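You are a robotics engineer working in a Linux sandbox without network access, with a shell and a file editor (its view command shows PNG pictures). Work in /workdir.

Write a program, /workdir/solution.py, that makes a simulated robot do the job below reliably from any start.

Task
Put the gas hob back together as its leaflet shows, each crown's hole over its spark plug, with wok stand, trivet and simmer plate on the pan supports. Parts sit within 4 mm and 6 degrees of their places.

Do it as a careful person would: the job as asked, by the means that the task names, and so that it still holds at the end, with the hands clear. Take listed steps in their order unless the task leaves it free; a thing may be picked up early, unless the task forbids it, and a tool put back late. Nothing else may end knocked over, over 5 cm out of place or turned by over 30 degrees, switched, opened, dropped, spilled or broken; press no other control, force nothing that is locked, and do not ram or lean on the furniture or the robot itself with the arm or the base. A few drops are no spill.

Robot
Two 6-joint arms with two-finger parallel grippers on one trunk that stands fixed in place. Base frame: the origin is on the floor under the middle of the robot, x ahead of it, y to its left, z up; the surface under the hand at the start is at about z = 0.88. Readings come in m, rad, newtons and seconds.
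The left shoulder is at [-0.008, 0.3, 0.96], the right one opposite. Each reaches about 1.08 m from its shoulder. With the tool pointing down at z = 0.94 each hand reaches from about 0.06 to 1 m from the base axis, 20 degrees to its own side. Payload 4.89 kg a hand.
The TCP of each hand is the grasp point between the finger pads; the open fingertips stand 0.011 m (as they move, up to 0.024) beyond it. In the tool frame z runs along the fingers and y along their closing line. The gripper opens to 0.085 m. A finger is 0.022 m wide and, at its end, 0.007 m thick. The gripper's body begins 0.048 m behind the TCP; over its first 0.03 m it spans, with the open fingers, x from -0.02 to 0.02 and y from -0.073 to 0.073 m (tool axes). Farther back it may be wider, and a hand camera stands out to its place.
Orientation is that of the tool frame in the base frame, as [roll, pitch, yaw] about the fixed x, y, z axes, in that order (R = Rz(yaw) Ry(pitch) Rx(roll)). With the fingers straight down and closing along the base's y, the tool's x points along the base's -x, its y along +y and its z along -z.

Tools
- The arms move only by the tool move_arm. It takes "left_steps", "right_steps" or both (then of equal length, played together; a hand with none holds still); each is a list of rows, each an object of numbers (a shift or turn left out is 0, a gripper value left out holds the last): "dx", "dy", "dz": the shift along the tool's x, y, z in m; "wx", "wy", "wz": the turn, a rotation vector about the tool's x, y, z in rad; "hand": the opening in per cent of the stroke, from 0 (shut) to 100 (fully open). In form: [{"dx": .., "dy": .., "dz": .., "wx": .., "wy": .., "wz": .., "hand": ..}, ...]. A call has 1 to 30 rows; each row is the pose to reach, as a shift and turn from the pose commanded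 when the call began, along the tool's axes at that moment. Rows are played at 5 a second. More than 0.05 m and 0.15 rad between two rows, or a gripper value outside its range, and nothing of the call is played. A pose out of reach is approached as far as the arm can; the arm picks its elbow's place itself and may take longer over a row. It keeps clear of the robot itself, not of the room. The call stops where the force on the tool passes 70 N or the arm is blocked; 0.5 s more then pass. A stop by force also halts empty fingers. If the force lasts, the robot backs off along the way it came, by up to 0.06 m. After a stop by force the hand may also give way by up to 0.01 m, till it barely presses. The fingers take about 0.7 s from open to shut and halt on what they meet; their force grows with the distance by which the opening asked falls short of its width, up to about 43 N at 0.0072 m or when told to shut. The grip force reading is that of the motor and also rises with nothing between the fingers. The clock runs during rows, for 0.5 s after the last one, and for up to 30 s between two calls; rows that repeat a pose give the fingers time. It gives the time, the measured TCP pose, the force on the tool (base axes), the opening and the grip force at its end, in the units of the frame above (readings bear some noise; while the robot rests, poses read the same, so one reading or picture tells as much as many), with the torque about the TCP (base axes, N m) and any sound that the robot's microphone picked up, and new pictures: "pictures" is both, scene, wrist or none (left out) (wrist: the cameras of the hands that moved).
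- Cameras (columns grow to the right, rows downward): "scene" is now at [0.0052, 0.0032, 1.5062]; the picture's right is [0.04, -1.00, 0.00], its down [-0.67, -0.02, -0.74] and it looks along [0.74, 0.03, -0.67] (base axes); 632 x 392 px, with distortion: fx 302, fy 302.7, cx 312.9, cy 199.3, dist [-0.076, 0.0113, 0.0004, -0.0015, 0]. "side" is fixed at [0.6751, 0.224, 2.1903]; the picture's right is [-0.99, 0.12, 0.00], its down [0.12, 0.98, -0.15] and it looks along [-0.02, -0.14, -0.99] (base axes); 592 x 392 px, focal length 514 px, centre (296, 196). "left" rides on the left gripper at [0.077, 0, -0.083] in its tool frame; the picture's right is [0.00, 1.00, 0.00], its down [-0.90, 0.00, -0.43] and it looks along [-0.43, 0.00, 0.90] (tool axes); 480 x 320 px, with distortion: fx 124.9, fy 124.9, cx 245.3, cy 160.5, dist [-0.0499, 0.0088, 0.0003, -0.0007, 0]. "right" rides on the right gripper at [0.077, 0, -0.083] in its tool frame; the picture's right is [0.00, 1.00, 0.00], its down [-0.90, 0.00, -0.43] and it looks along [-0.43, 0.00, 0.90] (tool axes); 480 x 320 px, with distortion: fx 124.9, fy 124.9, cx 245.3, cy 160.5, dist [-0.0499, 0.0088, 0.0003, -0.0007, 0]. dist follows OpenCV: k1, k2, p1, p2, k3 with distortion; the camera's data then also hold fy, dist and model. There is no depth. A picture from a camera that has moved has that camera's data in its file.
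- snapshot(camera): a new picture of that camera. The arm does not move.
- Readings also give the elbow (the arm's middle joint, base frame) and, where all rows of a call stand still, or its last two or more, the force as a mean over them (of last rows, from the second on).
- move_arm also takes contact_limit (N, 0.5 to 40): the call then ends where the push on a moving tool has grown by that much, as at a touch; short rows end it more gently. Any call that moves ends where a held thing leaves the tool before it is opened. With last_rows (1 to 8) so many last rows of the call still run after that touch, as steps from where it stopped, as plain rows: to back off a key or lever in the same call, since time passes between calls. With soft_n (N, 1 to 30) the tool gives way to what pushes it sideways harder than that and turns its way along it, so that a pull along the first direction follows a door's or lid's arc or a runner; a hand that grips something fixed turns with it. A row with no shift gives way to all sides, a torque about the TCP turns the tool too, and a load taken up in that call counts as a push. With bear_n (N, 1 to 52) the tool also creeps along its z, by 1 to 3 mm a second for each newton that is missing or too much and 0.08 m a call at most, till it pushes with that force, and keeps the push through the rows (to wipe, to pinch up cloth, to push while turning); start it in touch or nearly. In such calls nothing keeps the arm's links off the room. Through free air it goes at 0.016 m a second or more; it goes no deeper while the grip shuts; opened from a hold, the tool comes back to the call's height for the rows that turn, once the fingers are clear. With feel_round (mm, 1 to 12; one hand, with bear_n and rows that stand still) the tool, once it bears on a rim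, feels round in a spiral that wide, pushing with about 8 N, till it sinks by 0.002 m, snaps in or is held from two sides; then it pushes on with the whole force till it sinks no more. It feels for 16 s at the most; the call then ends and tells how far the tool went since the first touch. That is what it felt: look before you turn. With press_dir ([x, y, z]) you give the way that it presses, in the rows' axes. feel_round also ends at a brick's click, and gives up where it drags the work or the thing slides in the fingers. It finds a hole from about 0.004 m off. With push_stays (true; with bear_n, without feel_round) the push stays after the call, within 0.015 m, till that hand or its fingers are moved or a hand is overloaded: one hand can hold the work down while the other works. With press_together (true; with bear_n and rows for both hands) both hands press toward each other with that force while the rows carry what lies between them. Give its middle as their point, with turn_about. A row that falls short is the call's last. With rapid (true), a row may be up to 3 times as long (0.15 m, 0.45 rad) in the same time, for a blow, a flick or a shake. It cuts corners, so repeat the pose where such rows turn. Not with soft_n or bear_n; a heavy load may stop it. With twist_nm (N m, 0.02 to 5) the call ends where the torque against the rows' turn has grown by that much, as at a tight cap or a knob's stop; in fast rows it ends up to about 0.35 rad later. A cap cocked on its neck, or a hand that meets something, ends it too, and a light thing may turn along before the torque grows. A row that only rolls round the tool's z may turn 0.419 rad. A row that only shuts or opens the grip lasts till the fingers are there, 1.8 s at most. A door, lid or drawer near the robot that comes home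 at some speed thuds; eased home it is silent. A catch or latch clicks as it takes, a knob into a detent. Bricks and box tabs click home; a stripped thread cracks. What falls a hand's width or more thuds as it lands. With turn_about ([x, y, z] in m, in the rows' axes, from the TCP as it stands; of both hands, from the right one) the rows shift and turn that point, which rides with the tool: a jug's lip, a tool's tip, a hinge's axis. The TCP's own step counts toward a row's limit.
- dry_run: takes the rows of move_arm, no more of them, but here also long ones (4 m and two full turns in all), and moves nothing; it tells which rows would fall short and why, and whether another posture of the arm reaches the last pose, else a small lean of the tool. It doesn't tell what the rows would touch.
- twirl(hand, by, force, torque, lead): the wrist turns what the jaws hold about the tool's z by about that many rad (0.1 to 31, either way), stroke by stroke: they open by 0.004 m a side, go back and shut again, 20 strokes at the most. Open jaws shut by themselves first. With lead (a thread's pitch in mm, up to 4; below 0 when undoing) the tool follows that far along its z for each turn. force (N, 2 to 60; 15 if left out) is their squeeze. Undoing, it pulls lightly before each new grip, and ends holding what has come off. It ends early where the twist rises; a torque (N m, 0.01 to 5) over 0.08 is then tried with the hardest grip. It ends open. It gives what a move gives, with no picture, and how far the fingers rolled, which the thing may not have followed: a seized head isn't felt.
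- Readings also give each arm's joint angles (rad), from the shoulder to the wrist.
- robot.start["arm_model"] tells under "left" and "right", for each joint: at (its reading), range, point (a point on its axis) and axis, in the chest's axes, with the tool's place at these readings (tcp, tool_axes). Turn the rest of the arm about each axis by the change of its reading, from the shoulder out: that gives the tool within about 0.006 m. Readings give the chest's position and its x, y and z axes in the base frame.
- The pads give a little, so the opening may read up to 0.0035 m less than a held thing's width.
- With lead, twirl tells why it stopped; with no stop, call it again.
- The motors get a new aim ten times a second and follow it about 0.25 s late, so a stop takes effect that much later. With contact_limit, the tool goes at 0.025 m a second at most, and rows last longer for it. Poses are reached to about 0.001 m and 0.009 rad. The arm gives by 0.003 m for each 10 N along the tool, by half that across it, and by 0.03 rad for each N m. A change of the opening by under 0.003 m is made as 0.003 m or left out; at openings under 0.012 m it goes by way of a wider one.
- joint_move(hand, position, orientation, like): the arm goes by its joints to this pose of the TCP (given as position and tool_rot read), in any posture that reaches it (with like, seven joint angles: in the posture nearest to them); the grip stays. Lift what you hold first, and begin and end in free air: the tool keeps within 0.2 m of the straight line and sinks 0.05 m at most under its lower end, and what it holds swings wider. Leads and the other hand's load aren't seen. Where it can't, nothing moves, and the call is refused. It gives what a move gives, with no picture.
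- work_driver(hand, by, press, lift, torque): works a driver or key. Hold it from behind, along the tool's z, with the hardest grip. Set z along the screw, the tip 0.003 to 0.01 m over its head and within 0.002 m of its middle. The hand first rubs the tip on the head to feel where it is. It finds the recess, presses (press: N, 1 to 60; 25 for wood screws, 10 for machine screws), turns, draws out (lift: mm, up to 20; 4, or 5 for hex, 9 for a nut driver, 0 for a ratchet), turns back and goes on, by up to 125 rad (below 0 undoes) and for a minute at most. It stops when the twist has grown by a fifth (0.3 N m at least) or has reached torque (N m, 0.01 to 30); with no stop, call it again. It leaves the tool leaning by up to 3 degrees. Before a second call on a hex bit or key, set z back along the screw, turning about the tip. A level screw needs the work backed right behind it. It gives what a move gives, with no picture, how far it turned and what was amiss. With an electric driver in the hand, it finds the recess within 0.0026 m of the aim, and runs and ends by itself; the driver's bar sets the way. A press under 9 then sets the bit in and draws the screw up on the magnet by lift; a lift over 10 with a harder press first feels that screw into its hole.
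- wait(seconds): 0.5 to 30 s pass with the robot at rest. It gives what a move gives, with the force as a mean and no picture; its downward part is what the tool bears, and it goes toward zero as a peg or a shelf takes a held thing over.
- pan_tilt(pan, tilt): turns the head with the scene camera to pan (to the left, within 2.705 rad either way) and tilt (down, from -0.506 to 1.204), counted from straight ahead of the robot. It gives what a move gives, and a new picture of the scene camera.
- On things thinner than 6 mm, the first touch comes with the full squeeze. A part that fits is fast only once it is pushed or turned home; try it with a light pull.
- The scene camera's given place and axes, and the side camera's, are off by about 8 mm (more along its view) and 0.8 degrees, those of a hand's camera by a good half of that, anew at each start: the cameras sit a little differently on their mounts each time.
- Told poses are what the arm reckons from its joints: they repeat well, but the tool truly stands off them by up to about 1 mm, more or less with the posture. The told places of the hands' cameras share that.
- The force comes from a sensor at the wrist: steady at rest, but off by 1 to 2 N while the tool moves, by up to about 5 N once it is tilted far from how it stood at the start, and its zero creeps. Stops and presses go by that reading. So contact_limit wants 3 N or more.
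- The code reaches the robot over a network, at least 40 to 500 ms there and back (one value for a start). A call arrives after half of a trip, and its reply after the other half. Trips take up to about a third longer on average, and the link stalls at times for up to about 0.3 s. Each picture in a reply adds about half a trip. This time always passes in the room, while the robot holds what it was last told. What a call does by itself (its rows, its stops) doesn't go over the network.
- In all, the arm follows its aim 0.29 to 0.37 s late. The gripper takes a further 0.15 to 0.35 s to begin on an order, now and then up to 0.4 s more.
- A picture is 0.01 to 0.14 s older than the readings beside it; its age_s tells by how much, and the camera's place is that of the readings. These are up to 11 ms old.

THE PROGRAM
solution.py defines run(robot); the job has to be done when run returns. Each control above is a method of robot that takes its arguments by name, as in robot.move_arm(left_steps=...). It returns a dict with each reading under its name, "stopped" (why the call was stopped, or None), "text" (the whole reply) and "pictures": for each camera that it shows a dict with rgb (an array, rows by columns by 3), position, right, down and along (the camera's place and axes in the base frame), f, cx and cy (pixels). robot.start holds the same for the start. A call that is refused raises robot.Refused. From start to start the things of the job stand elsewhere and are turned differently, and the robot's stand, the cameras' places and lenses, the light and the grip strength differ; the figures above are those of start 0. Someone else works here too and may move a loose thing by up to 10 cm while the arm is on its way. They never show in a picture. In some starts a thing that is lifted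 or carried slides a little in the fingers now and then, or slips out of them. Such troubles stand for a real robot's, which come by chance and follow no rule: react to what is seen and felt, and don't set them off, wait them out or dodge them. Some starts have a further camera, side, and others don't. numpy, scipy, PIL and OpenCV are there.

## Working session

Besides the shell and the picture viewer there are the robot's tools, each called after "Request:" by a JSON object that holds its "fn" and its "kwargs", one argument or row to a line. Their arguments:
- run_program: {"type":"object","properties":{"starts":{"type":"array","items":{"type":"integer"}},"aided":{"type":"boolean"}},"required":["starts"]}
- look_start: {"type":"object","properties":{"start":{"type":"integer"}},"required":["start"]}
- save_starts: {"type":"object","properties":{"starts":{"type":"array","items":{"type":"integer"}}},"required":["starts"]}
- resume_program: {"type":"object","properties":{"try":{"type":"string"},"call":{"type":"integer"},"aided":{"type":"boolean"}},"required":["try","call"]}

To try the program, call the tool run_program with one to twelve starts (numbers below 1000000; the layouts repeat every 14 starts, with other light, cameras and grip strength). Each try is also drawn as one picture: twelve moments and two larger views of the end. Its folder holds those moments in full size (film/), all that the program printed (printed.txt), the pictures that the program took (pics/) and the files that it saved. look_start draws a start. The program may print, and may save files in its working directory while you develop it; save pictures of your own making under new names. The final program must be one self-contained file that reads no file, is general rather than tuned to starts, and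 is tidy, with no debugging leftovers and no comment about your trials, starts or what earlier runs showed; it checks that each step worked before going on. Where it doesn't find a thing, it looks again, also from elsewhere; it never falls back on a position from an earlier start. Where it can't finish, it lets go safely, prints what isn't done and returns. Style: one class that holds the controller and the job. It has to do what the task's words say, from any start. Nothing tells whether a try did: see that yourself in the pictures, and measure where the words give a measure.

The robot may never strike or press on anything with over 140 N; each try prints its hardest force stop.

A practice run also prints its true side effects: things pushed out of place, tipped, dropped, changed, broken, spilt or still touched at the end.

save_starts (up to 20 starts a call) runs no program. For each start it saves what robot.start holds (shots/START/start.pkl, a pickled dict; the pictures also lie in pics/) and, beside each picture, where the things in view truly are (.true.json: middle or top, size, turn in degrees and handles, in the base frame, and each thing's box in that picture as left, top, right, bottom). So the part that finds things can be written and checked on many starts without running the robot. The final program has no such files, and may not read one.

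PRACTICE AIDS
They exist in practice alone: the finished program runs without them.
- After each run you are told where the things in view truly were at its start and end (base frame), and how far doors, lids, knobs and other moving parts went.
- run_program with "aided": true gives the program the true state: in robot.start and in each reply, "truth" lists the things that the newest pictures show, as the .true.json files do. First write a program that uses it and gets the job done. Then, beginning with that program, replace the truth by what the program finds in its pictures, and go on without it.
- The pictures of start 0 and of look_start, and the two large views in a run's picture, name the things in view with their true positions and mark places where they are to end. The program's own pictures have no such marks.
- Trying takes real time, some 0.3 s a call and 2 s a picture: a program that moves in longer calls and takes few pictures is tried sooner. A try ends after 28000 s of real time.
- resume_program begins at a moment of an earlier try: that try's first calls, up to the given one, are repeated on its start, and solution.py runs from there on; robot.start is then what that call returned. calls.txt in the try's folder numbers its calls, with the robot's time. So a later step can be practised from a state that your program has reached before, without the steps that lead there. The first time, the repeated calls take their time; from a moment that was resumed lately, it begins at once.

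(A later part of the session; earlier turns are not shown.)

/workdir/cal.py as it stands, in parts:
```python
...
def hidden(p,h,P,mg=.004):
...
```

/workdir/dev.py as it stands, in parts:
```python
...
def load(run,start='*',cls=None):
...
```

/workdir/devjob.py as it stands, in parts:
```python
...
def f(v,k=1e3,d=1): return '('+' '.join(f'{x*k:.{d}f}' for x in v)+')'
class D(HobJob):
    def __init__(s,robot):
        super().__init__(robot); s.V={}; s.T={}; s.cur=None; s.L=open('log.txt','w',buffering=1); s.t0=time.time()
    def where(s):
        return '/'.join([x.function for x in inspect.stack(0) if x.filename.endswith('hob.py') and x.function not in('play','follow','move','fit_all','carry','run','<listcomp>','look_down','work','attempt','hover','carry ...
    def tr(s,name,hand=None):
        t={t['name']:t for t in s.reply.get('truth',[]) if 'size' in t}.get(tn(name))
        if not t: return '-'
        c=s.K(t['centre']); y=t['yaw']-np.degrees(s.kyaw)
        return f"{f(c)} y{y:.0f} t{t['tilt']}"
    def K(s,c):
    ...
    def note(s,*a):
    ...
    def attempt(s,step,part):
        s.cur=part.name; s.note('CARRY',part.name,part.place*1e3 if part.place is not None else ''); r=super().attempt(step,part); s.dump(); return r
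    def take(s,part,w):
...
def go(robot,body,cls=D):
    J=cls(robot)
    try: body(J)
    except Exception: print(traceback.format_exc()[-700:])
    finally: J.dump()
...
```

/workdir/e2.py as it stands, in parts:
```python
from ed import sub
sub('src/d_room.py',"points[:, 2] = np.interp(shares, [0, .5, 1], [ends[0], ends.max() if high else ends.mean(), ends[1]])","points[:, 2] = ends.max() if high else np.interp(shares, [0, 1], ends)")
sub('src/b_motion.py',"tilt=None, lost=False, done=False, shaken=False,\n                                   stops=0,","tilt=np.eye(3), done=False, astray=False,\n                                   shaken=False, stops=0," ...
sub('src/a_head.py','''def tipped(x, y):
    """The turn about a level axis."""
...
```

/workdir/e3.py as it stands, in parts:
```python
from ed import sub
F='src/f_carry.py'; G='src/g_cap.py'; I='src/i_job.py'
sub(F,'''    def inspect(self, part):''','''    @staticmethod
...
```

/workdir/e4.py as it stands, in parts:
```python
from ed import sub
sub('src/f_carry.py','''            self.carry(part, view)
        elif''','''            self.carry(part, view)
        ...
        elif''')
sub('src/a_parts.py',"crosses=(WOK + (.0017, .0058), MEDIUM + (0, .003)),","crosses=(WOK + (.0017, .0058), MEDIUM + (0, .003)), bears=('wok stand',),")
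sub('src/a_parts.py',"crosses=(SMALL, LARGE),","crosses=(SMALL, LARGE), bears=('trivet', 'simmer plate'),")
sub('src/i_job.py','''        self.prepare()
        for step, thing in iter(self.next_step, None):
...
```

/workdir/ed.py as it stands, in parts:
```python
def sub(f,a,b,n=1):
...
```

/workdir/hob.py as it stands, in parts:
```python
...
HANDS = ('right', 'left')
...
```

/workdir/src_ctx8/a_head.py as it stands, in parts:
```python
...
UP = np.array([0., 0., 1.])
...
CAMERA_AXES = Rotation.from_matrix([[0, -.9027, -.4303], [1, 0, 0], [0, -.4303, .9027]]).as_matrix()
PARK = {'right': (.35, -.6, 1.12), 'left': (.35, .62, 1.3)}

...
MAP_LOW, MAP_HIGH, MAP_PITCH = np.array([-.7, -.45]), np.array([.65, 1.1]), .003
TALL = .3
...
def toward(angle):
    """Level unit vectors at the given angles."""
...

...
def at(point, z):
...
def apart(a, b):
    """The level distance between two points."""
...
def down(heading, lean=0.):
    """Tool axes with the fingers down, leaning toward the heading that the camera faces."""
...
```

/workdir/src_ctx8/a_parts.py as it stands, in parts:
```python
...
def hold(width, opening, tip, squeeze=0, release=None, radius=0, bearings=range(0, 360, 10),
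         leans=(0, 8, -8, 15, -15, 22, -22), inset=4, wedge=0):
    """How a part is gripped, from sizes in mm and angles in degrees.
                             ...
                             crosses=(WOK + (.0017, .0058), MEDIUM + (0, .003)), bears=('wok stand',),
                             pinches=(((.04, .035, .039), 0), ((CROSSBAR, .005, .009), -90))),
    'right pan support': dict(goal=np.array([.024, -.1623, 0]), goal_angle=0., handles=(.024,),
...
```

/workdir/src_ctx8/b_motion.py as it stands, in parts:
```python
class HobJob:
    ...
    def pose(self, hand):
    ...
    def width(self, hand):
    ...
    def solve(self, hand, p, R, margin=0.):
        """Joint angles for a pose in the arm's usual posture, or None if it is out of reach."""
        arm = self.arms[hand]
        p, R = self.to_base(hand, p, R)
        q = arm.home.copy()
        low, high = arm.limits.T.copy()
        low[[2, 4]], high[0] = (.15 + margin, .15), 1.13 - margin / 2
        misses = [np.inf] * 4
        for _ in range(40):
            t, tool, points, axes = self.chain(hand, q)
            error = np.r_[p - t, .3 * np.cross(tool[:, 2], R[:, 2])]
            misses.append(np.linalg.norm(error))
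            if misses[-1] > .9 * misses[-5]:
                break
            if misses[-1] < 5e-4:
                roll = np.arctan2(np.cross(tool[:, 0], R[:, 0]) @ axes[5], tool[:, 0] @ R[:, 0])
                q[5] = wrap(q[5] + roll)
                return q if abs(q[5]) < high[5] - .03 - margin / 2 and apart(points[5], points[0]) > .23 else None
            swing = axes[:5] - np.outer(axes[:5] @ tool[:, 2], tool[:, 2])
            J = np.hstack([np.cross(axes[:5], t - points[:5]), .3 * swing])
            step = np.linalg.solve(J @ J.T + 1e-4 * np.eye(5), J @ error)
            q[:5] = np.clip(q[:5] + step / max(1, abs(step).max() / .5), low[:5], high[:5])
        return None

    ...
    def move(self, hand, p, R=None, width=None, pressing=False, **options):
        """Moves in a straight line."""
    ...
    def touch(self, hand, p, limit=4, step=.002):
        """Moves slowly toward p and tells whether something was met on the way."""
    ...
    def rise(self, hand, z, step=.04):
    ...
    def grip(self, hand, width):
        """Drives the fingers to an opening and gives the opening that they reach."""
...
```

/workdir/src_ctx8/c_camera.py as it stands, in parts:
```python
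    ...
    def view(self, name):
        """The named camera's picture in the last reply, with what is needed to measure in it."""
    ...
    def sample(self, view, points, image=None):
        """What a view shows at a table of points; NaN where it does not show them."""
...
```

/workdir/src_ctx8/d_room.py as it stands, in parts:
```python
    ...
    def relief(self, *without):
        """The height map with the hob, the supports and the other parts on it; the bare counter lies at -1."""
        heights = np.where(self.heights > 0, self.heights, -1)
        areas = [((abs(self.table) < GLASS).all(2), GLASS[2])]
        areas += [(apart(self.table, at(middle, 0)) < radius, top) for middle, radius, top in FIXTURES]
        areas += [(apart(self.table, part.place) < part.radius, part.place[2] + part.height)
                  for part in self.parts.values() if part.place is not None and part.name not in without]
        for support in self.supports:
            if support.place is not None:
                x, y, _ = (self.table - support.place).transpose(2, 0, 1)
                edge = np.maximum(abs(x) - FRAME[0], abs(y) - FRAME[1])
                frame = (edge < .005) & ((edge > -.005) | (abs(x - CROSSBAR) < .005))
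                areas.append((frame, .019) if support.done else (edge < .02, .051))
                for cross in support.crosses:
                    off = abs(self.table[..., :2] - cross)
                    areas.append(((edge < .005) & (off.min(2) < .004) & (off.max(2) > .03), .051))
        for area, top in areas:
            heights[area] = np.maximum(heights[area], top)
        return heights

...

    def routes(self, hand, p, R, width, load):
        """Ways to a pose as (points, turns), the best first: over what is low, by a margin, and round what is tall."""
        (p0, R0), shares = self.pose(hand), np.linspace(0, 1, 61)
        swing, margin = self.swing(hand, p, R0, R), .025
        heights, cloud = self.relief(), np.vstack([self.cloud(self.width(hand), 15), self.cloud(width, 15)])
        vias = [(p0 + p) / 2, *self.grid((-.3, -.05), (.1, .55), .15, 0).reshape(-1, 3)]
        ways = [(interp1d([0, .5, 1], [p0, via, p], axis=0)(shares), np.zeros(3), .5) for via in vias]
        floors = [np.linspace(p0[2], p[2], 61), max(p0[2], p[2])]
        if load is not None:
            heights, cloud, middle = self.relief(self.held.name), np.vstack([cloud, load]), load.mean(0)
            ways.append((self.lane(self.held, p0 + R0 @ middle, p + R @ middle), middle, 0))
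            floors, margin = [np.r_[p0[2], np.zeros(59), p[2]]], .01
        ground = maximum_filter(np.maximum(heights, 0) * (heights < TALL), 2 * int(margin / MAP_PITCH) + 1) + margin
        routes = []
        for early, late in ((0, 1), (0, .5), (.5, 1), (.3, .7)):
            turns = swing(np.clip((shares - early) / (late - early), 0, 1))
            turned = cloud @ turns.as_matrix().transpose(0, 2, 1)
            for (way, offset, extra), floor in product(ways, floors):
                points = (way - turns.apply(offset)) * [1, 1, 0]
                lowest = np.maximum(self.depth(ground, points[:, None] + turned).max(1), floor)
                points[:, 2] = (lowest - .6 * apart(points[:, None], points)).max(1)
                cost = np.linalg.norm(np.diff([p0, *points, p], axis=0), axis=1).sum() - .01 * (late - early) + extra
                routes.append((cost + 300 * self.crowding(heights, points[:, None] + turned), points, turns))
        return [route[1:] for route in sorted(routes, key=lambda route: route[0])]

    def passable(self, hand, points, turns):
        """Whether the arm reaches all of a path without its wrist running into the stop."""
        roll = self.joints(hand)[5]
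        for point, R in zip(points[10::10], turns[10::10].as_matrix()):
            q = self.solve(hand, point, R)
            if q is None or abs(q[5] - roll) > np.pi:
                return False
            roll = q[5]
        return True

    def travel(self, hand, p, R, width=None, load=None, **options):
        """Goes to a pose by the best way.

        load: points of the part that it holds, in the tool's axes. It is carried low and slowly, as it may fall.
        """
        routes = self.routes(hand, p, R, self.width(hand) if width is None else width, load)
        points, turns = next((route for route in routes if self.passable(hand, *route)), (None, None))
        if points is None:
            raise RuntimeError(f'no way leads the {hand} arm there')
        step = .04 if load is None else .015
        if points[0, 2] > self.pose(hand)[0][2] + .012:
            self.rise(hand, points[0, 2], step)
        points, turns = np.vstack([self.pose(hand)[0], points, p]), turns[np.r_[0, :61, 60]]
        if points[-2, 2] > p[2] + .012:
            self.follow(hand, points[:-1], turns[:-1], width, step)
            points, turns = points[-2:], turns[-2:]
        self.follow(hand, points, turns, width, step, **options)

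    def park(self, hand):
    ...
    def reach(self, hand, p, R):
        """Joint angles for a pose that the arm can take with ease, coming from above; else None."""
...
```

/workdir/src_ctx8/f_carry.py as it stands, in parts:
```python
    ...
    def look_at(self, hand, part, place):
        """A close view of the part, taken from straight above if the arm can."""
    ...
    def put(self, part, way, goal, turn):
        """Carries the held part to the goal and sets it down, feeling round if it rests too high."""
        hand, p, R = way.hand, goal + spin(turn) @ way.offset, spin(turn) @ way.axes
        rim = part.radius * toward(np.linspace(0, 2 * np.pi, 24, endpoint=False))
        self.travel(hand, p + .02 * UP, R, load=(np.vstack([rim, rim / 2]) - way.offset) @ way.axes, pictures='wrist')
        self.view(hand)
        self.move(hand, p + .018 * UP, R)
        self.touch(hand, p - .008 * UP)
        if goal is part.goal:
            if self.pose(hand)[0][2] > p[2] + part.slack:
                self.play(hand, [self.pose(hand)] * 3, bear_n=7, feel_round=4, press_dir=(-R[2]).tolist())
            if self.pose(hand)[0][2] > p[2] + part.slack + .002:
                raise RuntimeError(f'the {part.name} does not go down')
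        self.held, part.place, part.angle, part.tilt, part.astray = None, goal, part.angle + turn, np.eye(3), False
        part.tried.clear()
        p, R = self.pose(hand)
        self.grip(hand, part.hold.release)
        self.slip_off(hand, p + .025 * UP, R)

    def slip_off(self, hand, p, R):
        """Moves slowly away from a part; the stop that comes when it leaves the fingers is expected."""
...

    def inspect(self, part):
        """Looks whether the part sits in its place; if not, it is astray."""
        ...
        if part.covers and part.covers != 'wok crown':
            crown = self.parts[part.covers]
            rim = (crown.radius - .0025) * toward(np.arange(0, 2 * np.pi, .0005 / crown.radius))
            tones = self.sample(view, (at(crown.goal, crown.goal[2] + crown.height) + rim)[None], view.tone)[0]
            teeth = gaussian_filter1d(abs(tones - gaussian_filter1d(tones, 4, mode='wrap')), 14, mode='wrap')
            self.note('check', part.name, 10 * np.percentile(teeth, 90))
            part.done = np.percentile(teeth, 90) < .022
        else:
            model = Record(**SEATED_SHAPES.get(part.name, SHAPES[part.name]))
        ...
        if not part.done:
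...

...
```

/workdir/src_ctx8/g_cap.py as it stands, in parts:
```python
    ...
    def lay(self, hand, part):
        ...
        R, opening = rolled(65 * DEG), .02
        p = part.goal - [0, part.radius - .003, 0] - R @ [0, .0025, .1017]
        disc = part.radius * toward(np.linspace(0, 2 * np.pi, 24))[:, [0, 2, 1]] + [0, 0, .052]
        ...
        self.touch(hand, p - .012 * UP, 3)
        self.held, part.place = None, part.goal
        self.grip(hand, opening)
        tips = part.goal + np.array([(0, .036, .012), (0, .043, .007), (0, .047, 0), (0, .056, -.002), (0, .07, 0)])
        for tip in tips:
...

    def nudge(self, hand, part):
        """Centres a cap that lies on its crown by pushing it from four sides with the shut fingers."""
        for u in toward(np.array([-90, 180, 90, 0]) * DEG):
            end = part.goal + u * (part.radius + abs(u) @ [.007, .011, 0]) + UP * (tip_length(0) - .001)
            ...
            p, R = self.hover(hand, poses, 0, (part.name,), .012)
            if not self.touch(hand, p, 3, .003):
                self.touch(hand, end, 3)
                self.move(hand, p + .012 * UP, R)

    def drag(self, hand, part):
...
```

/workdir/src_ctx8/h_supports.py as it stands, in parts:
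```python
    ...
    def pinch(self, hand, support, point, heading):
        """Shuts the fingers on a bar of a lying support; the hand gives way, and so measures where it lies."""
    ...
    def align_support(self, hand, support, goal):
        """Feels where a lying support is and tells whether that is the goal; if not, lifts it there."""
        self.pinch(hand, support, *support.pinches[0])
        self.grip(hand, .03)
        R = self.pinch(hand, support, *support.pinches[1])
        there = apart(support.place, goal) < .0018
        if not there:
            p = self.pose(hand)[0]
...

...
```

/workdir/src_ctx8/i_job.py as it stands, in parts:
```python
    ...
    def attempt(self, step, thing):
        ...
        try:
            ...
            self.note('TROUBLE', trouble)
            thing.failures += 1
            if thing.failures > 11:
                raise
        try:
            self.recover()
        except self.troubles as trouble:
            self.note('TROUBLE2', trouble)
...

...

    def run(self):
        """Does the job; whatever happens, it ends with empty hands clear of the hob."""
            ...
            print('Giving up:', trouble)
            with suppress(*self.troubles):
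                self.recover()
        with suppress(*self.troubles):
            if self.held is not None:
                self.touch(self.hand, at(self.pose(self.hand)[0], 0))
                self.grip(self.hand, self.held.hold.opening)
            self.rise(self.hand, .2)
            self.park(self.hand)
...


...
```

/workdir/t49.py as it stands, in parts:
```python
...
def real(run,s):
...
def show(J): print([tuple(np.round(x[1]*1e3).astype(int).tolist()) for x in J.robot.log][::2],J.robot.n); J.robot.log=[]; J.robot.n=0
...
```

```bash
cd /workdir && cat > e5.py <<'E'
from ed import sub
# teeth + plug
sub('src/f_carry.py','''            crown = self.parts[part.covers]
            rim = (crown.radius - .0025) * toward(np.arange(0, 2 * np.pi, .0005 / crown.radius))
            tones = self.sample(view, (at(crown.goal, crown.goal[2] + crown.height) + rim)[None], view.tone)[0]
            teeth = gaussian_filter1d(abs(tones - gaussian_filter1d(tones, 4, mode='wrap')), 14, mode='wrap')
            self.note('check', part.name, 10 * np.percentile(teeth, 90))
            part.done = np.percentile(teeth, 90) < .022
''','''            part.done = self.hidden(self.parts[part.covers], view)
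''')
sub('src/f_carry.py','''    def inspect(self, part):''','''    def hidden(self, crown, view):
        """Whether neither the crown's teeth nor its spark plug show."""
        radii = np.arange(crown.radius - .0025, .01, -.001)[:, None, None]
        rings = crown.goal + crown.height * UP + radii * toward(np.arange(0, 2 * np.pi, .0005 / crown.radius))
        tones = self.sample(view, rings, view.tone)
        specks = abs(tones - gaussian_filter1d(tones, 4, mode='wrap'))
        teeth = np.percentile(gaussian_filter1d(specks[0], 14, mode='wrap'), 90)
        self.note('check', crown.name, 10 * teeth, specks[2:].max())
        return teeth < .022 and specks[2:].max() < .09

    def inspect(self, part):''')
# elbow
sub('src/b_motion.py','''                return q if abs(q[5]) < high[5] - .03 - margin / 2 and apart(points[5], points[0]) > .23 else None''',
'''                cramped = (apart(points[5], points[0]) < .23
                           or q[0] > 0 and np.linalg.norm(points[2] - NECK) < .273 + margin / 20)
                return None if cramped or abs(q[5]) > high[5] - .03 - margin / 2 else q''')
sub('src/a_head.py',"PARK = {","NECK = np.array([0, 0, 1.36])\nPARK = {")
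# routes
sub('src/d_room.py','''    def routes(self, hand, p, R, width, load):
        """Ways to a pose as (points, turns), the best first: over what is low, by a margin, and round what is tall."""
        (p0, R0), shares = self.pose(hand), np.linspace(0, 1, 61)
        swing, margin = self.swing(hand, p, R0, R), .025''','''    def routes(self, hand, p, R, width, load, low):
        """Ways to a pose as (points, turns), the best first: over what is low, by a margin, and round what is not."""
        (p0, R0), shares = self.pose(hand), np.linspace(0, 1, 61)
        swing, margin, slope = self.swing(hand, p, R0, R), .025, .6''')
sub('src/d_room.py','''            floors, margin = [np.r_[p0[2], np.zeros(59), p[2]]], .01
        ground = maximum_filter(np.maximum(heights, 0) * (heights < TALL), 2 * int(margin / MAP_PITCH) + 1) + margin''',
'''            floors, margin, slope = [np.r_[p0[2], np.zeros(59), p[2]]], .01, .4
        ground = maximum_filter(np.clip(heights, 0, low) * (heights < TALL), 2 * int(margin / MAP_PITCH) + 1) + margin''')
sub('src/d_room.py',"(lowest - .6 * apart(","(lowest - slope * apart(")
sub('src/d_room.py','''zip(points[10::10], turns[10::10].as_matrix()):''','''zip(points[5::5], turns[5::5].as_matrix()):''')
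sub('src/d_room.py','''        routes = self.routes(hand, p, R, self.width(hand) if width is None else width, load)
''','''        opening = self.width(hand) if width is None else width
        routes = (route for low in (TALL, .06) for route in self.routes(hand, p, R, opening, load, low))
''')
sub('src/d_room.py','''areas.append((frame, .019) if support.done else (edge < .02, .051))''','''areas.append((frame, .019) if support.done and not self.held else (edge < .02, .051))''')
sub('src/f_carry.py','''        self.travel(hand, p + .02 * UP, R, load=(np.vstack([rim, rim / 2]) - way.offset) @ way.axes, pictures='wrist')
        self.view(hand)
''','''        load = np.vstack([rim, rim / 2]) - way.offset
        load[:, 2] -= .08 * apart(load, 0 * UP)
        self.travel(hand, p + .02 * UP, R, load=load @ way.axes, pictures='wrist')
        self.view(hand)
''')
sub('src/f_carry.py','''        """Carries the held part to the goal and sets it down, feeling round if it rests too high."""''','''        """Carries the held part, which may droop, to the goal and sets it down, feeling round if it rests too high."""''')
# lay
sub('src/g_cap.py',"p = part.goal - [0, part.radius - .003, 0] - R","p = part.goal - [0, .035, 0] - R")
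sub('src/g_cap.py',"self.held, part.place = None, part.goal\n","self.held, part.place = None, part.goal + [0, .018, 0]\n")
sub('src/g_cap.py',"[(0, .036, .012), (0, .043, .007), (0, .047, 0), (0, .056, -.002), (0, .07, 0)]","[(0, .047, .016), (0, .056, .008), (0, .064, .002), (0, .078, 0)]")
sub('src/g_cap.py',"np.array([-90, 180, 90, 0])","np.array([90, 180, -90, 0])")
sub('src/g_cap.py','''            if not self.touch(hand, p, 3, .003):
                self.touch(hand, end, 3)
                self.move(hand, p + .012 * UP, R)
''','''            if self.touch(hand, p, 3, .003):
                part.astray = True
                raise RuntimeError(f'the {part.name} is not where it was laid')
            self.touch(hand, end, 3)
            self.move(hand, p + .012 * UP, R)
''')
sub('src/a_parts.py',"pinches=(((.04, .035, .039), 0)","pinches=(((.048, .035, .039), 0)")
E
python e5.py && python build.py && python rep2.py 43 100 820 1010 all | cut -c1-150 | head -60; grep -h "pinch\|leaning" runs/043_start*/log.txt | grep '##' | cut -c1-130 | head -50
```

```text
821 r upend (-49.5 324.1 101.6) dz2.5 w28.8 F(0 4 4) (-49.5 317.0 42.0) y-96 t56 
825 r upend (-49.3 244.5 104.8) dz0.8 w28.5 F(1 1 2) (-49.5 281.0 49.0) y107 t102 
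826 r upend/slip_off (-50.0 244.8 108.2) dz-1.8 w28.0 F(1 1 -2) (-46.5 271.0 44.0) y105 t118 
828 r upend (-49.8 267.5 97.8) dz0.8 w28.0 F(-0 -0 -1) (-46.5 275.0 46.0) y109 t112 
830 r upend/grip (-49.7 267.5 97.8) dz0.8 w4.5 F(-0 -0 -1) (-46.5 281.0 48.0) y117 t105 
833 r upend (-50.8 333.9 103.3) dz4.0 w4.5 F(-1 0 -1) (-47.5 311.0 57.0) y-107 t65  SHORT
838 r lay/travel (42.2 92.4 84.3) dz0.3 w4.5 F(-2 2 1) (44.5 55.0 48.0) y-101 t45 
842 r lay/travel (123.3 -117.9 98.7) dz0.4 w4.5 F(-2 2 1) (126.5 -165.0 76.0) y-98 t27 
844 r lay (123.5 -117.9 88.6) dz0.3 w4.5 F(-2 2 2) (126.5 -165.0 65.0) y-99 t27 
847 r lay/touch (123.8 -118.3 68.4) dz7.1 w4.5 F(-2 1 2) (126.5 -165.0 46.0) y-99 t26 TOUCH
849 r lay/grip (123.6 -117.1 68.3) dz-0.1 w20.0 F(-2 2 2) (126.5 -169.0 40.0) y-98 t21 
851 r lay/slip_off (123.9 -108.3 60.0) dz0.6 w19.5 F(-3 1 5) (127.5 -169.0 42.0) y-98 t5 
852 r lay/slip_off (123.4 -101.1 54.9) dz0.5 w20.0 F(-3 1 5) (126.5 -164.0 42.0) y-98 t0 
854 r lay/slip_off (123.8 -96.6 47.6) dz0.2 w19.5 F(-2 2 5) (127.5 -156.0 48.0) y-97 t17 
855 r lay/slip_off (123.3 -88.0 44.9) dz-0.5 w20.0 F(-3 3 5) (126.5 -151.0 43.0) y-97 t12 
857 r lay/slip_off (124.0 -74.8 47.2) dz-0.2 w20.0 F(-2 2 4) (128.5 -140.0 37.0) y-96 t15 
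858 r lay/rise (124.2 -74.6 120.5) dz0.5 w20.0 F(-3 2 3) (130.5 -134.0 35.0) y-95 t12 
863 r nudge/travel (123.7 -238.7 81.9) dz-0.2 w0.0 F(-0 1 -0) (130.5 -134.0 35.0) y-95 t12 
864 r nudge/travel (124.0 -238.3 63.6) dz0.2 w0.0 F(-1 0 -0) (130.5 -134.0 35.0) y-95 t12 
866 r nudge/touch (124.0 -238.0 51.6) dz0.2 w0.0 F(-0 1 1) (130.5 -134.0 35.0) y-95 t12 
868 r nudge/touch (123.2 -223.1 50.7) dz-0.7 w0.0 F(-1 0 -0) (130.5 -134.0 35.0) y-95 t12 
870 r nudge (123.4 -238.6 63.9) dz0.5 w0.0 F(-1 1 -1) (130.5 -134.0 35.0) y-95 t12 
871 r nudge/travel/rise (123.5 -238.5 82.1) dz0.0 w0.0 F(-1 1 0) (130.5 -134.0 35.0) y-95 t12 
873 r nudge/travel (58.7 -161.5 82.0) dz-0.4 w0.0 F(-1 0 -1) (130.5 -134.0 35.0) y-95 t12 
874 r nudge/travel (58.0 -162.1 63.1) dz-0.3 w0.0 F(-1 -0 0) (130.5 -134.0 35.0) y-95 t12 
876 r nudge/touch (58.2 -162.1 51.7) dz0.3 w0.0 F(-0 -0 0) (130.5 -134.0 35.0) y-95 t12 
878 r nudge/touch (66.6 -162.0 51.4) dz-0.0 w0.0 F(-1 1 -1) (130.5 -134.0 35.0) y-95 t12 
879 r nudge (58.2 -162.3 63.1) dz-0.3 w0.0 F(-0 -0 -0) (130.5 -134.0 35.0) y-95 t12 
881 r nudge/travel/rise (58.0 -162.2 82.2) dz-0.2 w0.0 F(0 0 -1) (130.5 -134.0 35.0) y-95 t12 
882 r nudge/travel (123.8 -85.6 82.5) dz0.4 w0.0 F(-1 0 0) (130.5 -134.0 35.0) y-95 t12 
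883 r nudge/travel (123.5 -85.7 63.3) dz-0.1 w0.0 F(-0 -0 1) (130.5 -134.0 35.0) y-95 t12 
885 r nudge/touch (124.0 -85.7 53.8) dz2.4 w0.0 F(-0 -1 2) (130.5 -134.0 35.0) y-95 t12 TOUCH
887 r nudge/travel/rise (124.4 -85.7 81.4) dz-0.7 w0.0 F(-1 0 -1) (130.5 -134.0 35.0) y-95 t12 
890 r nudge/travel (188.5 -162.5 82.0) dz-0.4 w0.0 F(-1 -0 -1) (130.5 -134.0 35.0) y-95 t12 
891 r nudge/travel (189.0 -161.8 64.0) dz0.6 w0.0 F(-0 -0 -0) (130.5 -134.0 35.0) y-95 t12 
893 r nudge/touch (189.5 -161.8 51.0) dz-0.4 w0.0 F(-0 1 0) (130.5 -134.0 35.0) y-95 t12 
895 r nudge/touch (180.7 -162.0 51.8) dz0.4 w0.0 F(-0 -0 -0) (126.5 -130.0 35.0) y-99 t11 
896 r nudge (188.5 -162.3 62.7) dz-0.7 w0.0 F(-1 -0 -0) (126.5 -130.0 35.0) y-99 t11 
898 r look_at/travel/rise (188.5 -162.3 82.5) dz0.1 w0.0 F(-0 0 -1) (126.5 -130.0 35.0) y-99 t11 
901 r inspect/look_at/travel (123.7 -238.2 80.4) dz0.4 w84.8 F(-1 0 -1) (126.5 -130.0 35.0) y-99 t11 
901 check large cap 0.19 | (126.5 -130.0 35.0) y-99 t11
901 CARRY left pan support  | (300.5 110.0 197.0) y-89 t104
908 r lower_support/travel (1.1 121.6 239.6) dz-0.4 w39.5 F(-1 -0 1) (300.5 110.0 197.0) y-89 t104 
910 r lower_support/look (140.7 93.9 349.3) dz-0.7 w39.5 F(-1 1 1) (300.5 110.0 197.0) y-89 t104 
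912 r lower_support/look (199.8 93.4 399.9) dz-0.1 w39.5 F(-0 1 1) (300.5 110.0 197.0) y-89 t104 
912 leaning 0.61 (338.3 111.8 389.5) 15.03 | (300.5 110.0 197.0) y-89 t104
913 r lower_support (291.9 72.2 395.0) dz-0.4 w39.5 F(-1 1 0) (300.5 110.0 197.0) y-89 t104 
916 r lower_support/touch (330.2 81.0 391.0) dz0.5 w39.5 F(-1 1 1) (300.5 110.0 197.0) y-89 t104 
919 r lower_support/grip (330.9 81.3 390.0) dz-0.5 w11.2 F(-4 4 -1) (301.5 110.0 197.0) y-88 t104 
924 r lower_support (-17.3 85.5 329.7) dz-1.9 w13.5 F(0 0 -6) (108.5 102.0 181.0) y-94 t54 
928 r lower_support (-162.5 84.4 46.1) dz-3.8 w10.5 F(-3 0 -8) (33.5 111.0 42.0) y-89 t4  SHORT
932 r lower_support/touch (-162.2 87.3 30.4) dz20.4 w9.5 F(-2 0 -5) (34.5 112.0 34.0) y-90 t2 TOUCH
934 r lower_support/grip (-162.1 87.0 29.9) dz-0.5 w22.5 F(-1 0 3) (33.5 112.0 32.0) y-90 t1 
936 r lower_support/rise (-162.9 87.8 98.7) dz-1.3 w22.5 F(-1 1 -1) (33.5 112.0 32.0) y-90 t1 
940 r align_support/pinch/travel (75.7 148.8 100.1) dz-0.2 w40.5 F(-0 0 0) (33.5 112.0 32.0) y-90 t1 
941 r align_support/pinch/travel (74.9 150.9 85.3) dz0.7 w40.5 F(-1 0 -1) (33.5 112.0 32.0) y-90 t1 
943 r align_support/pinch/touch (75.1 149.9 63.8) dz0.2 w40.5 F(-1 0 0) (33.5 112.0 32.0) y-90 t1 
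946 r align_support/pinch (76.0 148.9 63.2) dz-0.6 w6.7 F(-1 0 0) (33.5 114.0 32.0) y-90 t1 
946 pinch (34.3 114.6 0.0) (0.4 -0.2 -0.7) | (33.5 114.0 32.0) y-90 t1
948 r align_support/grip (76.0 148.9 63.2) dz-0.6 w30.5 F(-1 1 -1) (33.5 114.0 32.0) y-90 t1 
912 ## leaning 0.61 (338.3 111.8 389.5) 15.03 | (300.5 110.0 197.0) y-89 t104
946 ## pinch (34.3 114.6 0.0) (0.4 -0.2 -0.7) | (33.5 114.0 32.0) y-90 t1
960 ## pinch (33.5 114.6 0.0) (0.0 -0.2 -0.6) | (34.5 114.0 32.0) y-90 t1
978 ## leaning 0.69 (332.0 -168.5 391.8) 13.66 | (299.5 -172.0 198.0) y-85 t104
1012 ## pinch (36.7 -165.4 0.0) (-0.0 0.3 0.0) | (37.5 -171.0 27.0) y-90 t1
1026 ## pinch (36.7 -166.5 0.0) (-0.3 0.2 1.0) | (35.5 -166.0 27.0) y-91 t1
1047 ## pinch (23.3 -162.3 0.0) (-0.2 0.2 0.0) | (23.5 -162.0 27.0) y-90 t1
1061 ## pinch (23.3 -162.1 0.0) (0.0 -0.1 -0.1) | (23.5 -162.0 27.0) y-90 t1
1074 ## pinch (24.5 126.7 0.0) (-0.1 0.2 0.0) | (25.5 126.0 29.0) y-91 t0
1089 ## pinch (24.9 126.7 0.0) (0.2 -0.5 0.1) | (25.5 126.0 29.0) y-91 t0
1109 ## pinch (24.5 120.4 0.0) (0.1 0.0 0.2) | (25.5 120.0 29.0) y-91 t0
1124 ## pinch (24.7 120.4 0.0) (0.0 -0.1 0.1) | (25.5 120.0 29.0) y-91 t0
729 ## leaning 0.61 (335.3 111.7 390.6) 14.37 | (300.5 110.0 197.0) y-89 t104
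761 ## pinch (35.8 114.3 0.0) (-0.4 -0.3 -0.9) | (34.5 115.0 32.0) y-90 t1
776 ## pinch (34.2 114.4 0.0) (0.1 -0.2 -0.7) | (34.5 115.0 32.0) y-90 t1
797 ## leaning 0.62 (332.3 -172.1 391.5) 13.84 | (299.5 -172.0 198.0) y-88 t104
829 ## pinch (35.1 -167.2 0.0) (-0.3 0.2 0.1) | (35.5 -169.0 27.0) y-90 t1
843 ## pinch (35.1 -168.8 0.0) (-0.1 -0.0 0.0) | (35.5 -168.0 27.0) y-90 t1
864 ## pinch (24.0 -162.3 0.0) (0.0 0.1 0.2) | (24.5 -162.0 27.0) y-90 t1
878 ## pinch (24.0 -162.5 0.0) (-0.2 0.4 0.1) | (24.5 -162.0 27.0) y-90 t1
891 ## pinch (24.5 126.4 0.0) (-0.2 0.2 -0.2) | (25.5 127.0 29.0) y-91 t0
905 ## pinch (24.8 126.4 0.0) (0.1 -0.0 -0.3) | (25.5 127.0 29.0) y-91 t0
925 ## pinch (24.5 120.2 0.0) (0.0 -0.2 -0.1) | (25.5 121.0 29.0) y-91 t0
940 ## pinch (24.7 120.2 0.0) (0.3 -0.0 -0.1) | (24.5 121.0 29.0) y-91 t0
1080 ## pinch (24.7 120.3 0.0) (0.2 -0.2 -0.1) | (24.5 121.0 29.0) y-91 t0
1095 ## pinch (24.7 120.3 0.0) (0.2 0.3 -0.1) | (24.5 121.0 29.0) y-91 t0
882 ## leaning 0.62 (336.0 111.7 390.4) 14.53 | (300.5 110.0 197.0) y-89 t104
919 ## pinch (35.4 114.6 0.0) (-0.3 -0.5 -0.3) | (34.5 115.0 32.0) y-91 t1
935 ## pinch (33.5 114.7 0.0) (0.4 0.3 -0.3) | (34.5 115.0 32.0) y-91 t1
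957 ## leaning 0.73 (332.1 -193.6 388.5) 15.56 | (292.5 -187.0 197.0) y-101 t106
992 ## pinch (25.0 -177.9 0.0) (0.0 -0.3 1.1) | (23.5 -188.0 27.0) y-91 t1
1007 ## pinch (25.0 -179.9 0.0) (-0.2 -0.3 2.1) | (22.5 -180.0 27.0) y-92 t1
1030 ## pinch (22.9 -162.3 0.0) (-0.3 -0.1 0.1) | (22.5 -162.0 27.0) y-90 t1
1044 ## pinch (22.9 -162.3 0.0) (-0.3 -0.1 0.1) | (22.5 -162.0 27.0) y-90 t1
1058 ## pinch (24.5 126.6 0.0) (-0.2 0.2 -0.2) | (25.5 126.0 29.0) y-91 t0
1074 ## pinch (24.3 126.6 0.0) (-0.2 -0.1 -0.2) | (24.5 126.0 29.0) y-91 t0
1096 ## pinch (24.5 119.8 0.0) (0.1 0.0 0.2) | (24.5 120.0 29.0) y-91 t0
1111 ## pinch (24.1 119.8 0.0) (-0.2 -0.2 0.2) | (24.5 120.0 29.0) y-91 t0
1228 ## pinch (24.1 119.6 0.0) (-0.2 -0.0 0.2) | (24.5 120.0 29.0) y-91 t0
1244 ## pinch (24.4 119.6 0.0) (0.2 0.0 0.3) | (24.5 120.0 29.0) y-91 t0
1259 ## pinch (22.9 -162.3 0.0) (-0.0 -0.2 0.2) | (22.5 -162.0 27.0) y-90 t1
1273 ## pinch (22.9 -162.7 0.0) (0.3 -0.2 0.2) | (22.5 -162.0 27.0) y-90 t1
1723 ## pinch (24.4 118.6 0.0) (-0.1 -0.1 0.1) | (33.5 118.0 30.0) y-91 t0
1738 ## pinch (25.6 118.6 0.0) (-0.2 -0.3 -0.0) | (26.5 120.0 29.0) y-91 t0
1759 ## pinch (24.5 120.7 0.0) (-0.1 -0.3 0.1) | (24.5 121.0 29.0) y-91 t0
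1775 ## pinch (24.4 120.7 0.0) (0.1 0.1 0.1) | (24.5 121.0 29.0) y-91 t0
1869 ## pinch (24.4 120.7 0.0) (0.2 -0.3 0.1) | (24.5 121.0 29.0) y-91 t0
1885 ## pinch (24.5 120.7 0.0) (0.1 0.1 0.0) | (24.5 121.0 29.0) y-91 t0
2685 ## pinch (40.2 -162.7 0.0) (0.9 0.0 2.1) | (37.5 -166.0 27.0) y-92 t1
2700 ## pinch (40.2 -166.4 0.0) (-0.1 -0.1 2.1) | (37.5 -166.0 27.0) y-92 t1
```

```bash
cd /workdir && cat > e6.py <<'E'
from ed import sub
sub('src/h_supports.py','''        self.pinch(hand, support, *support.pinches[0])
        self.grip(hand, .03)
        R = self.pinch(hand, support, *support.pinches[1])
        there = apart(support.place, goal) < .0018
''','''        felt = False
        with suppress(RuntimeError):
            self.pinch(hand, support, *support.pinches[0])
            self.grip(hand, .03)
            felt = True
        R = self.pinch(hand, support, *support.pinches[1])
        there = felt and apart(support.place, goal) < .0018
''')
sub('src/i_job.py','''        with suppress(*self.troubles):
            if self.held is not None:
                self.touch(self.hand, at(self.pose(self.hand)[0], 0))
                self.grip(self.hand, self.held.hold.opening)
            self.rise(self.hand, .2)
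            self.park(self.hand)
''','''        self.withdraw(self.hand)
''')
sub('src/i_job.py','''    def run(self):''','''    def withdraw(self, hand):
        """Sets down what is still held on whatever lies under it, and takes the hand away."""
        part, self.held = self.held, None
        if part is not None:
            with suppress(*self.troubles):
                self.touch(hand, at(self.pose(hand)[0], 0))
            self.grip(hand, part.hold.release)
        with suppress(*self.troubles):
            self.slip_off(hand, at(self.pose(hand)[0], .2), self.pose(hand)[1])
            self.park(hand)

    def run(self):''')
sub('src/i_job.py','''            thing.failures += 1
            if thing.failures > 11:
                raise
''','''            thing.failures += 1
            if thing.failures > 11:
                raise
            for crown in self.parts.values():
                crown.shaken |= crown.name == vars(thing).get('covers')
''')
sub('devjob.py',"        s.cur=part.name; s.note('CARRY'","        if s.reply['time']>s.cap: raise KeyboardInterrupt\n        s.cur=part.name; s.note('CARRY'")
sub('devjob.py',"class D(HobJob):\n","class D(HobJob):\n    cap=1750\n")
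sub('devjob.py',"    except Exception: print(","    except KeyboardInterrupt: print('CAP',[t.name for t in (*J.parts.values(),*J.supports) if not t.done])\n    except Exception: print(")
E
python e6.py && sed -i 's/self.slip_off(hand, at(self.pose(hand)\[0\], .2), self.pose(hand)\[1\])/self.rise(hand, .2, .02)/' src/i_job.py && python build.py && python t49.py && time python t13.py 0 2 9 && cat > t54.py <<'E'
from t49 import *
for s in (102,104,106,108,112):
    J=real(43,s); L=[l for l in open(f'runs/043_start{s}/log.txt') if 'TROUBLE' in l][:1]; print(s,L[0][:120].strip())
    for name,P in J.parts.items():
        for h in HANDS:
            if J.reach(h,P.place+.03*UP,down(0)) is None: continue
            try:
                J.robot.r=J.reply=dict(J.robot.start); J.move(h,np.array([-.15,.3,.2]),down(0)); J.look_at(h,P,P.place); J.travel(h,np.array([-.15,.3,.2]),down(0))
            except RuntimeError as e: print('  ',name,h,e)
E
time python t54.py
```

```text
[[-100.  200.  100.]
 [ -67.  209.   92.]
 [ -34.  218.   84.]
 [  -1.  227.   76.]
 [  32.  236.   68.]
 [  65.  245.   60.]
 [  98.  254.   52.]] [array([0.3198, 0.4227, 1.4744, 1.8971, 1.5708, 0.3196]), array([0.317 , 0.505 , 1.3715, 1.8766, 1.5708, 0.535 ]), array([0.3145, 0.5895, 1.2586, 1.8482, 1.5708, 0.7506]), array([0.3122, 0.6774, 1.1335, 1.8111, 1.5708, 0.9664]), array([0.3101, 0.7707, 0.9926, 1.7635, 1.5708, 1.1825]), array([0.3081, 0.8756, 0.8238, 1.6995, 1.5708, 1.3987]), array([0.3064, 0.9988, 0.6131, 1.612 , 1.5708, 1.6151])]
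[(-351, 139, 383), (-301, 151, 326), (-251, 163, 270), (-200, 176, 213), (-150, 188, 157), (-100, 200, 100), (-82, 205, 96), (-46, 215, 87), (-10, 224, 78), (26, 234, 69), (62, 244, 61), (98, 254, 52), (98, 254, 52)] 2
0 28 wcr:l8/0.3 scr:r0/0.3 lcr:r10/0.5 mcr:l8/2.5->0.02,0.48 mcr:r0/0.5 mca:r0/0.0 wri:r0/0.0 wca:r0/0.0 sca:r8/0.2 ttr:r0/0.0 wst:r0/0.0 spl:r0/0.2
2 31 wcr:l0/0.0 scr:r8/0.5 mcr:l0/2.3->-0.17,0.48 mcr:r0/0.6 lcr:l10/2.6->-0.22,0.54 lcr:r10/0.8 wri:r0/0.0 wca:l0/0.3 mca:l22/0.7 sca:l15/2.4->-0.10,0.38 sca:r0/0.3 wst:r0/0.0 ttr:r0/0.0 spl:r0/0.2
9 22 wcr:r0/0.0 scr:r0/0.0 mcr:r0/0.2 lcr:r10/0.5 mca:r0/0.0 sca:r0/0.0 wri:r0/0.0 wca:r0/0.0 wst:r0/0.0 ttr:r0/0.0 spl:r0/0.2
102 569 ## TROUBLE no way leads the right arm there | (78.5 328.0 2.0) y-90 t0
104 376 ## TROUBLE the large crown is not in the fingers | (64.5 483.0 10.0) y-153 t4
106 342 ## TROUBLE no way leads the left arm there | (190.5 563.0 9.0) y114 t0
108 221 ## TROUBLE no way leads the left arm there | (187.5 485.0 9.0) y89 t0
112 394 ## TROUBLE no way leads the right arm there | (78.5 328.0 2.0) y-90 t0
real	1m24.485s
user	1m14.618s
sys	0m9.696s

real	1m58.579s
user	1m53.957s
sys	0m4.649s
```

```bash
cd /workdir; cat solution.py
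```

```text
import sys,os; sys.path.insert(0,'/workdir')
from devjob import *
def run(robot): go(robot,lambda J:J.run())
```

Request:
{"fn": "run_program", "kwargs": {
  "starts": [114,115,116,117,118,119,120,121,122,123,124,125],
  "aided": true
}}

```text
start 114: the program ran to its end; ended at 1270 s after 432 calls; force stops 0; side effects: none; picture: runs/044_start114/film.png
truly, at the start (base frame, m): medium burner crown middle [0.91, 0.338, 0.889], turned -175.0 degrees; medium burner cap middle [0.827, 0.099, 0.882], turned -94.0 degrees; wok burner crown middle [0.65, 0.443, 0.891], turned -89.0 degrees; wok centre cap middle [0.54, 0.421, 0.882], turned 8.0 degrees; wok burner ring middle [0.615, 0.122, 0.883], turned -90.0 degrees; large burner crown middle [0.795, 0.244, 0.889], turned -153.0 degrees; large burner cap middle [0.738, 0.137, 0.882], turned -90.0 degrees; small burner crown middle [0.546, 0.322, 0.89], turned -12.0 degrees; small burner cap middle [0.938, 0.244, 0.882], turned -148.0 degrees; left pan support middle [1.031, -0.13, 1.077], turned -89.0 degrees; right pan support middle [1.031, -0.41, 1.078], turned -90.0 degrees; wok stand middle [0.346, 0.406, 0.901], turned -80.0 degrees; brass trivet middle [0.47, 0.172, 0.888], turned -106.0 degrees; simmer plate middle [0.347, 0.233, 0.89], turned 135.0 degrees; medium burner knob middle [0.533, -0.24, 0.896], turned to 0.0 degrees (shut 0.0, open 270.0); hood fan switch middle [0.614, -0.176, 1.609], slid to 0.0 (shut 0.0, open 0.028)
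truly, at the end (base frame, m): medium burner crown middle [0.857, -0.09, 0.9], turned -28.0 degrees; medium burner cap middle [0.857, -0.088, 0.91], turned -94.0 degrees; wok burner crown middle [0.656, -0.076, 0.904], turned -88.0 degrees; wok centre cap middle [0.655, -0.076, 0.916], turned 8.0 degrees; wok burner ring middle [0.656, -0.076, 0.916], turned -89.0 degrees; large burner crown middle [0.854, -0.403, 0.9], turned -19.0 degrees; large burner cap middle [0.856, -0.396, 0.911], turned -97.0 degrees; small burner crown middle [0.654, -0.402, 0.897], turned -16.0 degrees; small burner cap middle [0.655, -0.403, 0.908], turned -148.0 degrees; left pan support middle [0.755, -0.119, 0.909], turned -91.0 degrees; right pan support middle [0.756, -0.402, 0.907], turned -90.0 degrees; wok stand middle [0.657, -0.071, 0.947], turned -91.0 degrees; brass trivet middle [0.654, -0.402, 0.933], turned -90.0 degrees; simmer plate middle [0.846, -0.393, 0.934], turned -89.0 degrees; large burner knob middle [0.533, -0.42, 0.896], turned to 0.0 degrees (shut 0.0, open 270.0); hob leaflet middle [0.498, 0.667, 1.014], turned -14.0 degrees
truly, parts that move: medium burner knob turns from 0 (shut) to 270 (open) degrees: 0 at the start, 0 to 0 on the way, 0 at the end; hood fan switch slides from 0 (shut) to 28 (open) mm: 0 at the start, 0 to 0 on the way, 0 at the end; large burner knob turns from 0 (shut) to 270 (open) degrees: 0 at the start, 0 to 0 on the way, 0 at the end; small burner knob turns from 0 (shut) to 270 (open) degrees: 0 at the start, 0 to 0 on the way, 0 at the end; wok burner knob turns from 0 (shut) to 270 (open) degrees: 0 at the start, 0 to 0 on the way, 0 at the end; top pan unit pan drawer slides from 0 (shut) to 475 (open) mm: 0 at the start,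 0 to 0 on the way, 0 at the end; gas cock turns from 90 (shut) to 0 (open) degrees: 90 at the start, 90 to 90 on the way, 90 at the end
The hob is back together.

start 115: the program ran to its end; ended at 1113 s after 399 calls; force stops 0; side effects: none; picture: runs/044_start115/film.png
truly, at the start (base frame, m): medium burner crown middle [0.918, 0.2, 0.889], turned -25.0 degrees; medium burner cap middle [0.809, 0.038, 0.882], turned -90.0 degrees; wok burner crown middle [0.577, 0.379, 0.891], turned -72.0 degrees; wok centre cap middle [0.574, 0.165, 0.882], turned -90.0 degrees; wok burner ring middle [0.577, 0.077, 0.883], turned -90.0 degrees; large burner crown middle [0.795, 0.193, 0.889], turned -153.0 degrees; large burner cap middle [0.722, 0.067, 0.882], turned -90.0 degrees; small burner crown middle [0.552, 0.238, 0.89], turned 2.0 degrees; small burner cap middle [0.839, 0.098, 0.882], turned -90.0 degrees; left pan support middle [1.031, -0.18, 1.077], turned -89.0 degrees; right pan support middle [1.031, -0.461, 1.078], turned -90.0 degrees; wok stand middle [0.361, 0.353, 0.901], turned -81.0 degrees; brass trivet middle [0.436, 0.096, 0.888], turned -91.0 degrees; simmer plate middle [0.351, 0.171, 0.89], turned 131.0 degrees; hood fan switch middle [0.614, -0.226, 1.609], slid to 0.0 (shut 0.0, open 0.028); hood light switch middle [0.614, -0.326, 1.609], slid to 0.0 (shut 0.0, open 0.028)
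truly, at the end (base frame, m): medium burner crown middle [0.856, -0.139, 0.9], turned -28.0 degrees; medium burner cap middle [0.856, -0.139, 0.91], turned -90.0 degrees; wok burner crown middle [0.656, -0.127, 0.904], turned -87.0 degrees; wok centre cap middle [0.656, -0.127, 0.915], turned -90.0 degrees; wok burner ring middle [0.656, -0.127, 0.916], turned -88.0 degrees; large burner crown middle [0.854, -0.453, 0.9], turned -20.0 degrees; large burner cap middle [0.855, -0.451, 0.91], turned -95.0 degrees; small burner crown middle [0.654, -0.453, 0.897], turned -15.0 degrees; small burner cap middle [0.653, -0.453, 0.908], turned -90.0 degrees; left pan support middle [0.755, -0.17, 0.909], turned -91.0 degrees; right pan support middle [0.755, -0.452, 0.907], turned -90.0 degrees; wok stand middle [0.657, -0.121, 0.947], turned -91.0 degrees; brass trivet middle [0.654, -0.453, 0.933], turned -90.0 degrees; simmer plate middle [0.845, -0.444, 0.934], turned -89.0 degrees; large burner knob middle [0.533, -0.47, 0.896], turned to 0.0 degrees (shut 0.0, open 270.0); small burner knob middle [0.533, -0.41, 0.896], turned to 0.0 degrees (shut 0.0, open 270.0)
truly, parts that move: hood fan switch slides from 0 (shut) to 28 (open) mm: 0 at the start, 0 to 0 on the way, 0 at the end; hood light switch slides from 0 (shut) to 28 (open) mm: 0 at the start, 0 to 0 on the way, 0 at the end; large burner knob turns from 0 (shut) to 270 (open) degrees: 0 at the start, 0 to 0 on the way, 0 at the end; small burner knob turns from 0 (shut) to 270 (open) degrees: 0 at the start, 0 to 0 on the way, 0 at the end; medium burner knob turns from 0 (shut) to 270 (open) degrees: 0 at the start, 0 to 0 on the way, 0 at the end; wok burner knob turns from 0 (shut) to 270 (open) degrees: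 0 at the start, 0 to 0 on the way, 0 at the end; top pan unit pan drawer slides from 0 (shut) to 475 (open) mm: 0 at the start, 0 to 0 on the way, 0 at the end; gas cock turns from 90 (shut) to 0 (open) degrees: 90 at the start, 90 to 90 on the way, 90 at the end
The hob is back together.

start 116: the program ran to its end; ended at 1518 s after 519 calls; force stops 0; side effects: none; picture: runs/044_start116/film.png
truly, at the start (base frame, m): medium burner crown middle [0.887, 0.215, 0.889], turned 175.0 degrees; medium burner cap middle [0.809, 0.038, 0.882], turned -90.0 degrees; wok burner crown middle [0.673, 0.347, 0.891], turned -90.0 degrees; wok centre cap middle [0.557, 0.308, 0.882], turned 149.0 degrees; wok burner ring middle [0.605, 0.082, 0.883], turned -93.0 degrees; large burner crown middle [0.795, 0.193, 0.889], turned -153.0 degrees; large burner cap middle [0.738, 0.087, 0.882], turned -90.0 degrees; small burner crown middle [0.544, 0.223, 0.89], turned 8.0 degrees; small burner cap middle [0.839, 0.098, 0.882], turned -90.0 degrees; left pan support middle [1.031, -0.18, 1.077], turned -89.0 degrees; right pan support middle [1.031, -0.461, 1.078], turned -90.0 degrees; wok stand middle [0.407, 0.341, 0.901], turned -84.0 degrees; brass trivet middle [0.453, 0.117, 0.888], turned -77.0 degrees; simmer plate middle [0.359, 0.192, 0.89], turned 132.0 degrees; soap bar middle [0.66, 0.243, 0.893], turned -36.0 degrees; steel wool scourer middle [0.786, 0.282, 0.896]
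truly, at the end (base frame, m): medium burner crown middle [0.857, -0.139, 0.9], turned -28.0 degrees; medium burner cap middle [0.857, -0.139, 0.91], turned -89.0 degrees; wok burner crown middle [0.657, -0.128, 0.904], turned -87.0 degrees; wok centre cap middle [0.657, -0.128, 0.915], turned 150.0 degrees; wok burner ring middle [0.657, -0.127, 0.917], turned -93.0 degrees; large burner crown middle [0.855, -0.453, 0.9], turned -18.0 degrees; large burner cap middle [0.852, -0.449, 0.911], turned -82.0 degrees; small burner crown middle [0.653, -0.452, 0.897], turned -16.0 degrees; small burner cap middle [0.654, -0.452, 0.908], turned -90.0 degrees; left pan support middle [0.755, -0.17, 0.909], turned -91.0 degrees; right pan support middle [0.755, -0.452, 0.907], turned -90.0 degrees; wok stand middle [0.657, -0.122, 0.947], turned -91.0 degrees; brass trivet middle [0.654, -0.453, 0.933], turned -90.0 degrees; simmer plate middle [0.845, -0.443, 0.934], turned -89.0 degrees; large burner knob middle [0.533, -0.47, 0.896], turned to 0.0 degrees (shut 0.0, open 270.0); small burner knob middle [0.533, -0.41, 0.896], turned to 0.0 degrees (shut 0.0, open 270.0)
truly, parts that move: large burner knob turns from 0 (shut) to 270 (open) degrees: 0 at the start, 0 to 0 on the way, 0 at the end; small burner knob turns from 0 (shut) to 270 (open) degrees: 0 at the start, 0 to 0 on the way, 0 at the end; medium burner knob turns from 0 (shut) to 270 (open) degrees: 0 at the start, 0 to 0 on the way, 0 at the end; wok burner knob turns from 0 (shut) to 270 (open) degrees: 0 at the start, 0 to 0 on the way, 0 at the end; top pan unit pan drawer slides from 0 (shut) to 475 (open) mm: 0 at the start, 0 to 0 on the way, 0 at the end; gas cock turns from 90 (shut) to 0 (open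) degrees: 90 at the start, 90 to 90 on the way, 90 at the end; kettle lid turns from 0 (shut) to 82 (open) degrees: -0 at the start, -0 to -0 on the way, -0 at the end
The hob is back together.

start 117: the program ran to its end; ended at 1254 s after 415 calls; force stops 0; side effects: none; picture: runs/044_start117/film.png
truly, at the start (base frame, m): medium burner crown middle [0.918, 0.26, 0.889], turned 97.0 degrees; medium burner cap middle [0.809, 0.088, 0.882], turned -90.0 degrees; wok burner crown middle [0.651, 0.408, 0.891], turned -82.0 degrees; wok centre cap middle [0.613, 0.21, 0.882], turned -90.0 degrees; wok burner ring middle [0.615, 0.122, 0.883], turned -90.0 degrees; large burner crown middle [0.795, 0.244, 0.889], turned -153.0 degrees; large burner cap middle [0.738, 0.137, 0.882], turned -90.0 degrees; small burner crown middle [0.545, 0.292, 0.89], turned -4.0 degrees; small burner cap middle [0.839, 0.148, 0.882], turned -90.0 degrees; left pan support middle [1.031, -0.13, 1.077], turned -89.0 degrees; right pan support middle [1.031, -0.41, 1.078], turned -90.0 degrees; wok stand middle [0.477, 0.415, 0.901], turned -88.0 degrees; brass trivet middle [0.46, 0.176, 0.888], turned -78.0 degrees; simmer plate middle [0.367, 0.281, 0.89], turned 146.0 degrees; medium burner knob middle [0.533, -0.24, 0.896], turned to 0.0 degrees (shut 0.0, open 270.0); wok burner knob middle [0.533, -0.3, 0.896], turned to 0.0 degrees (shut 0.0, open 270.0)
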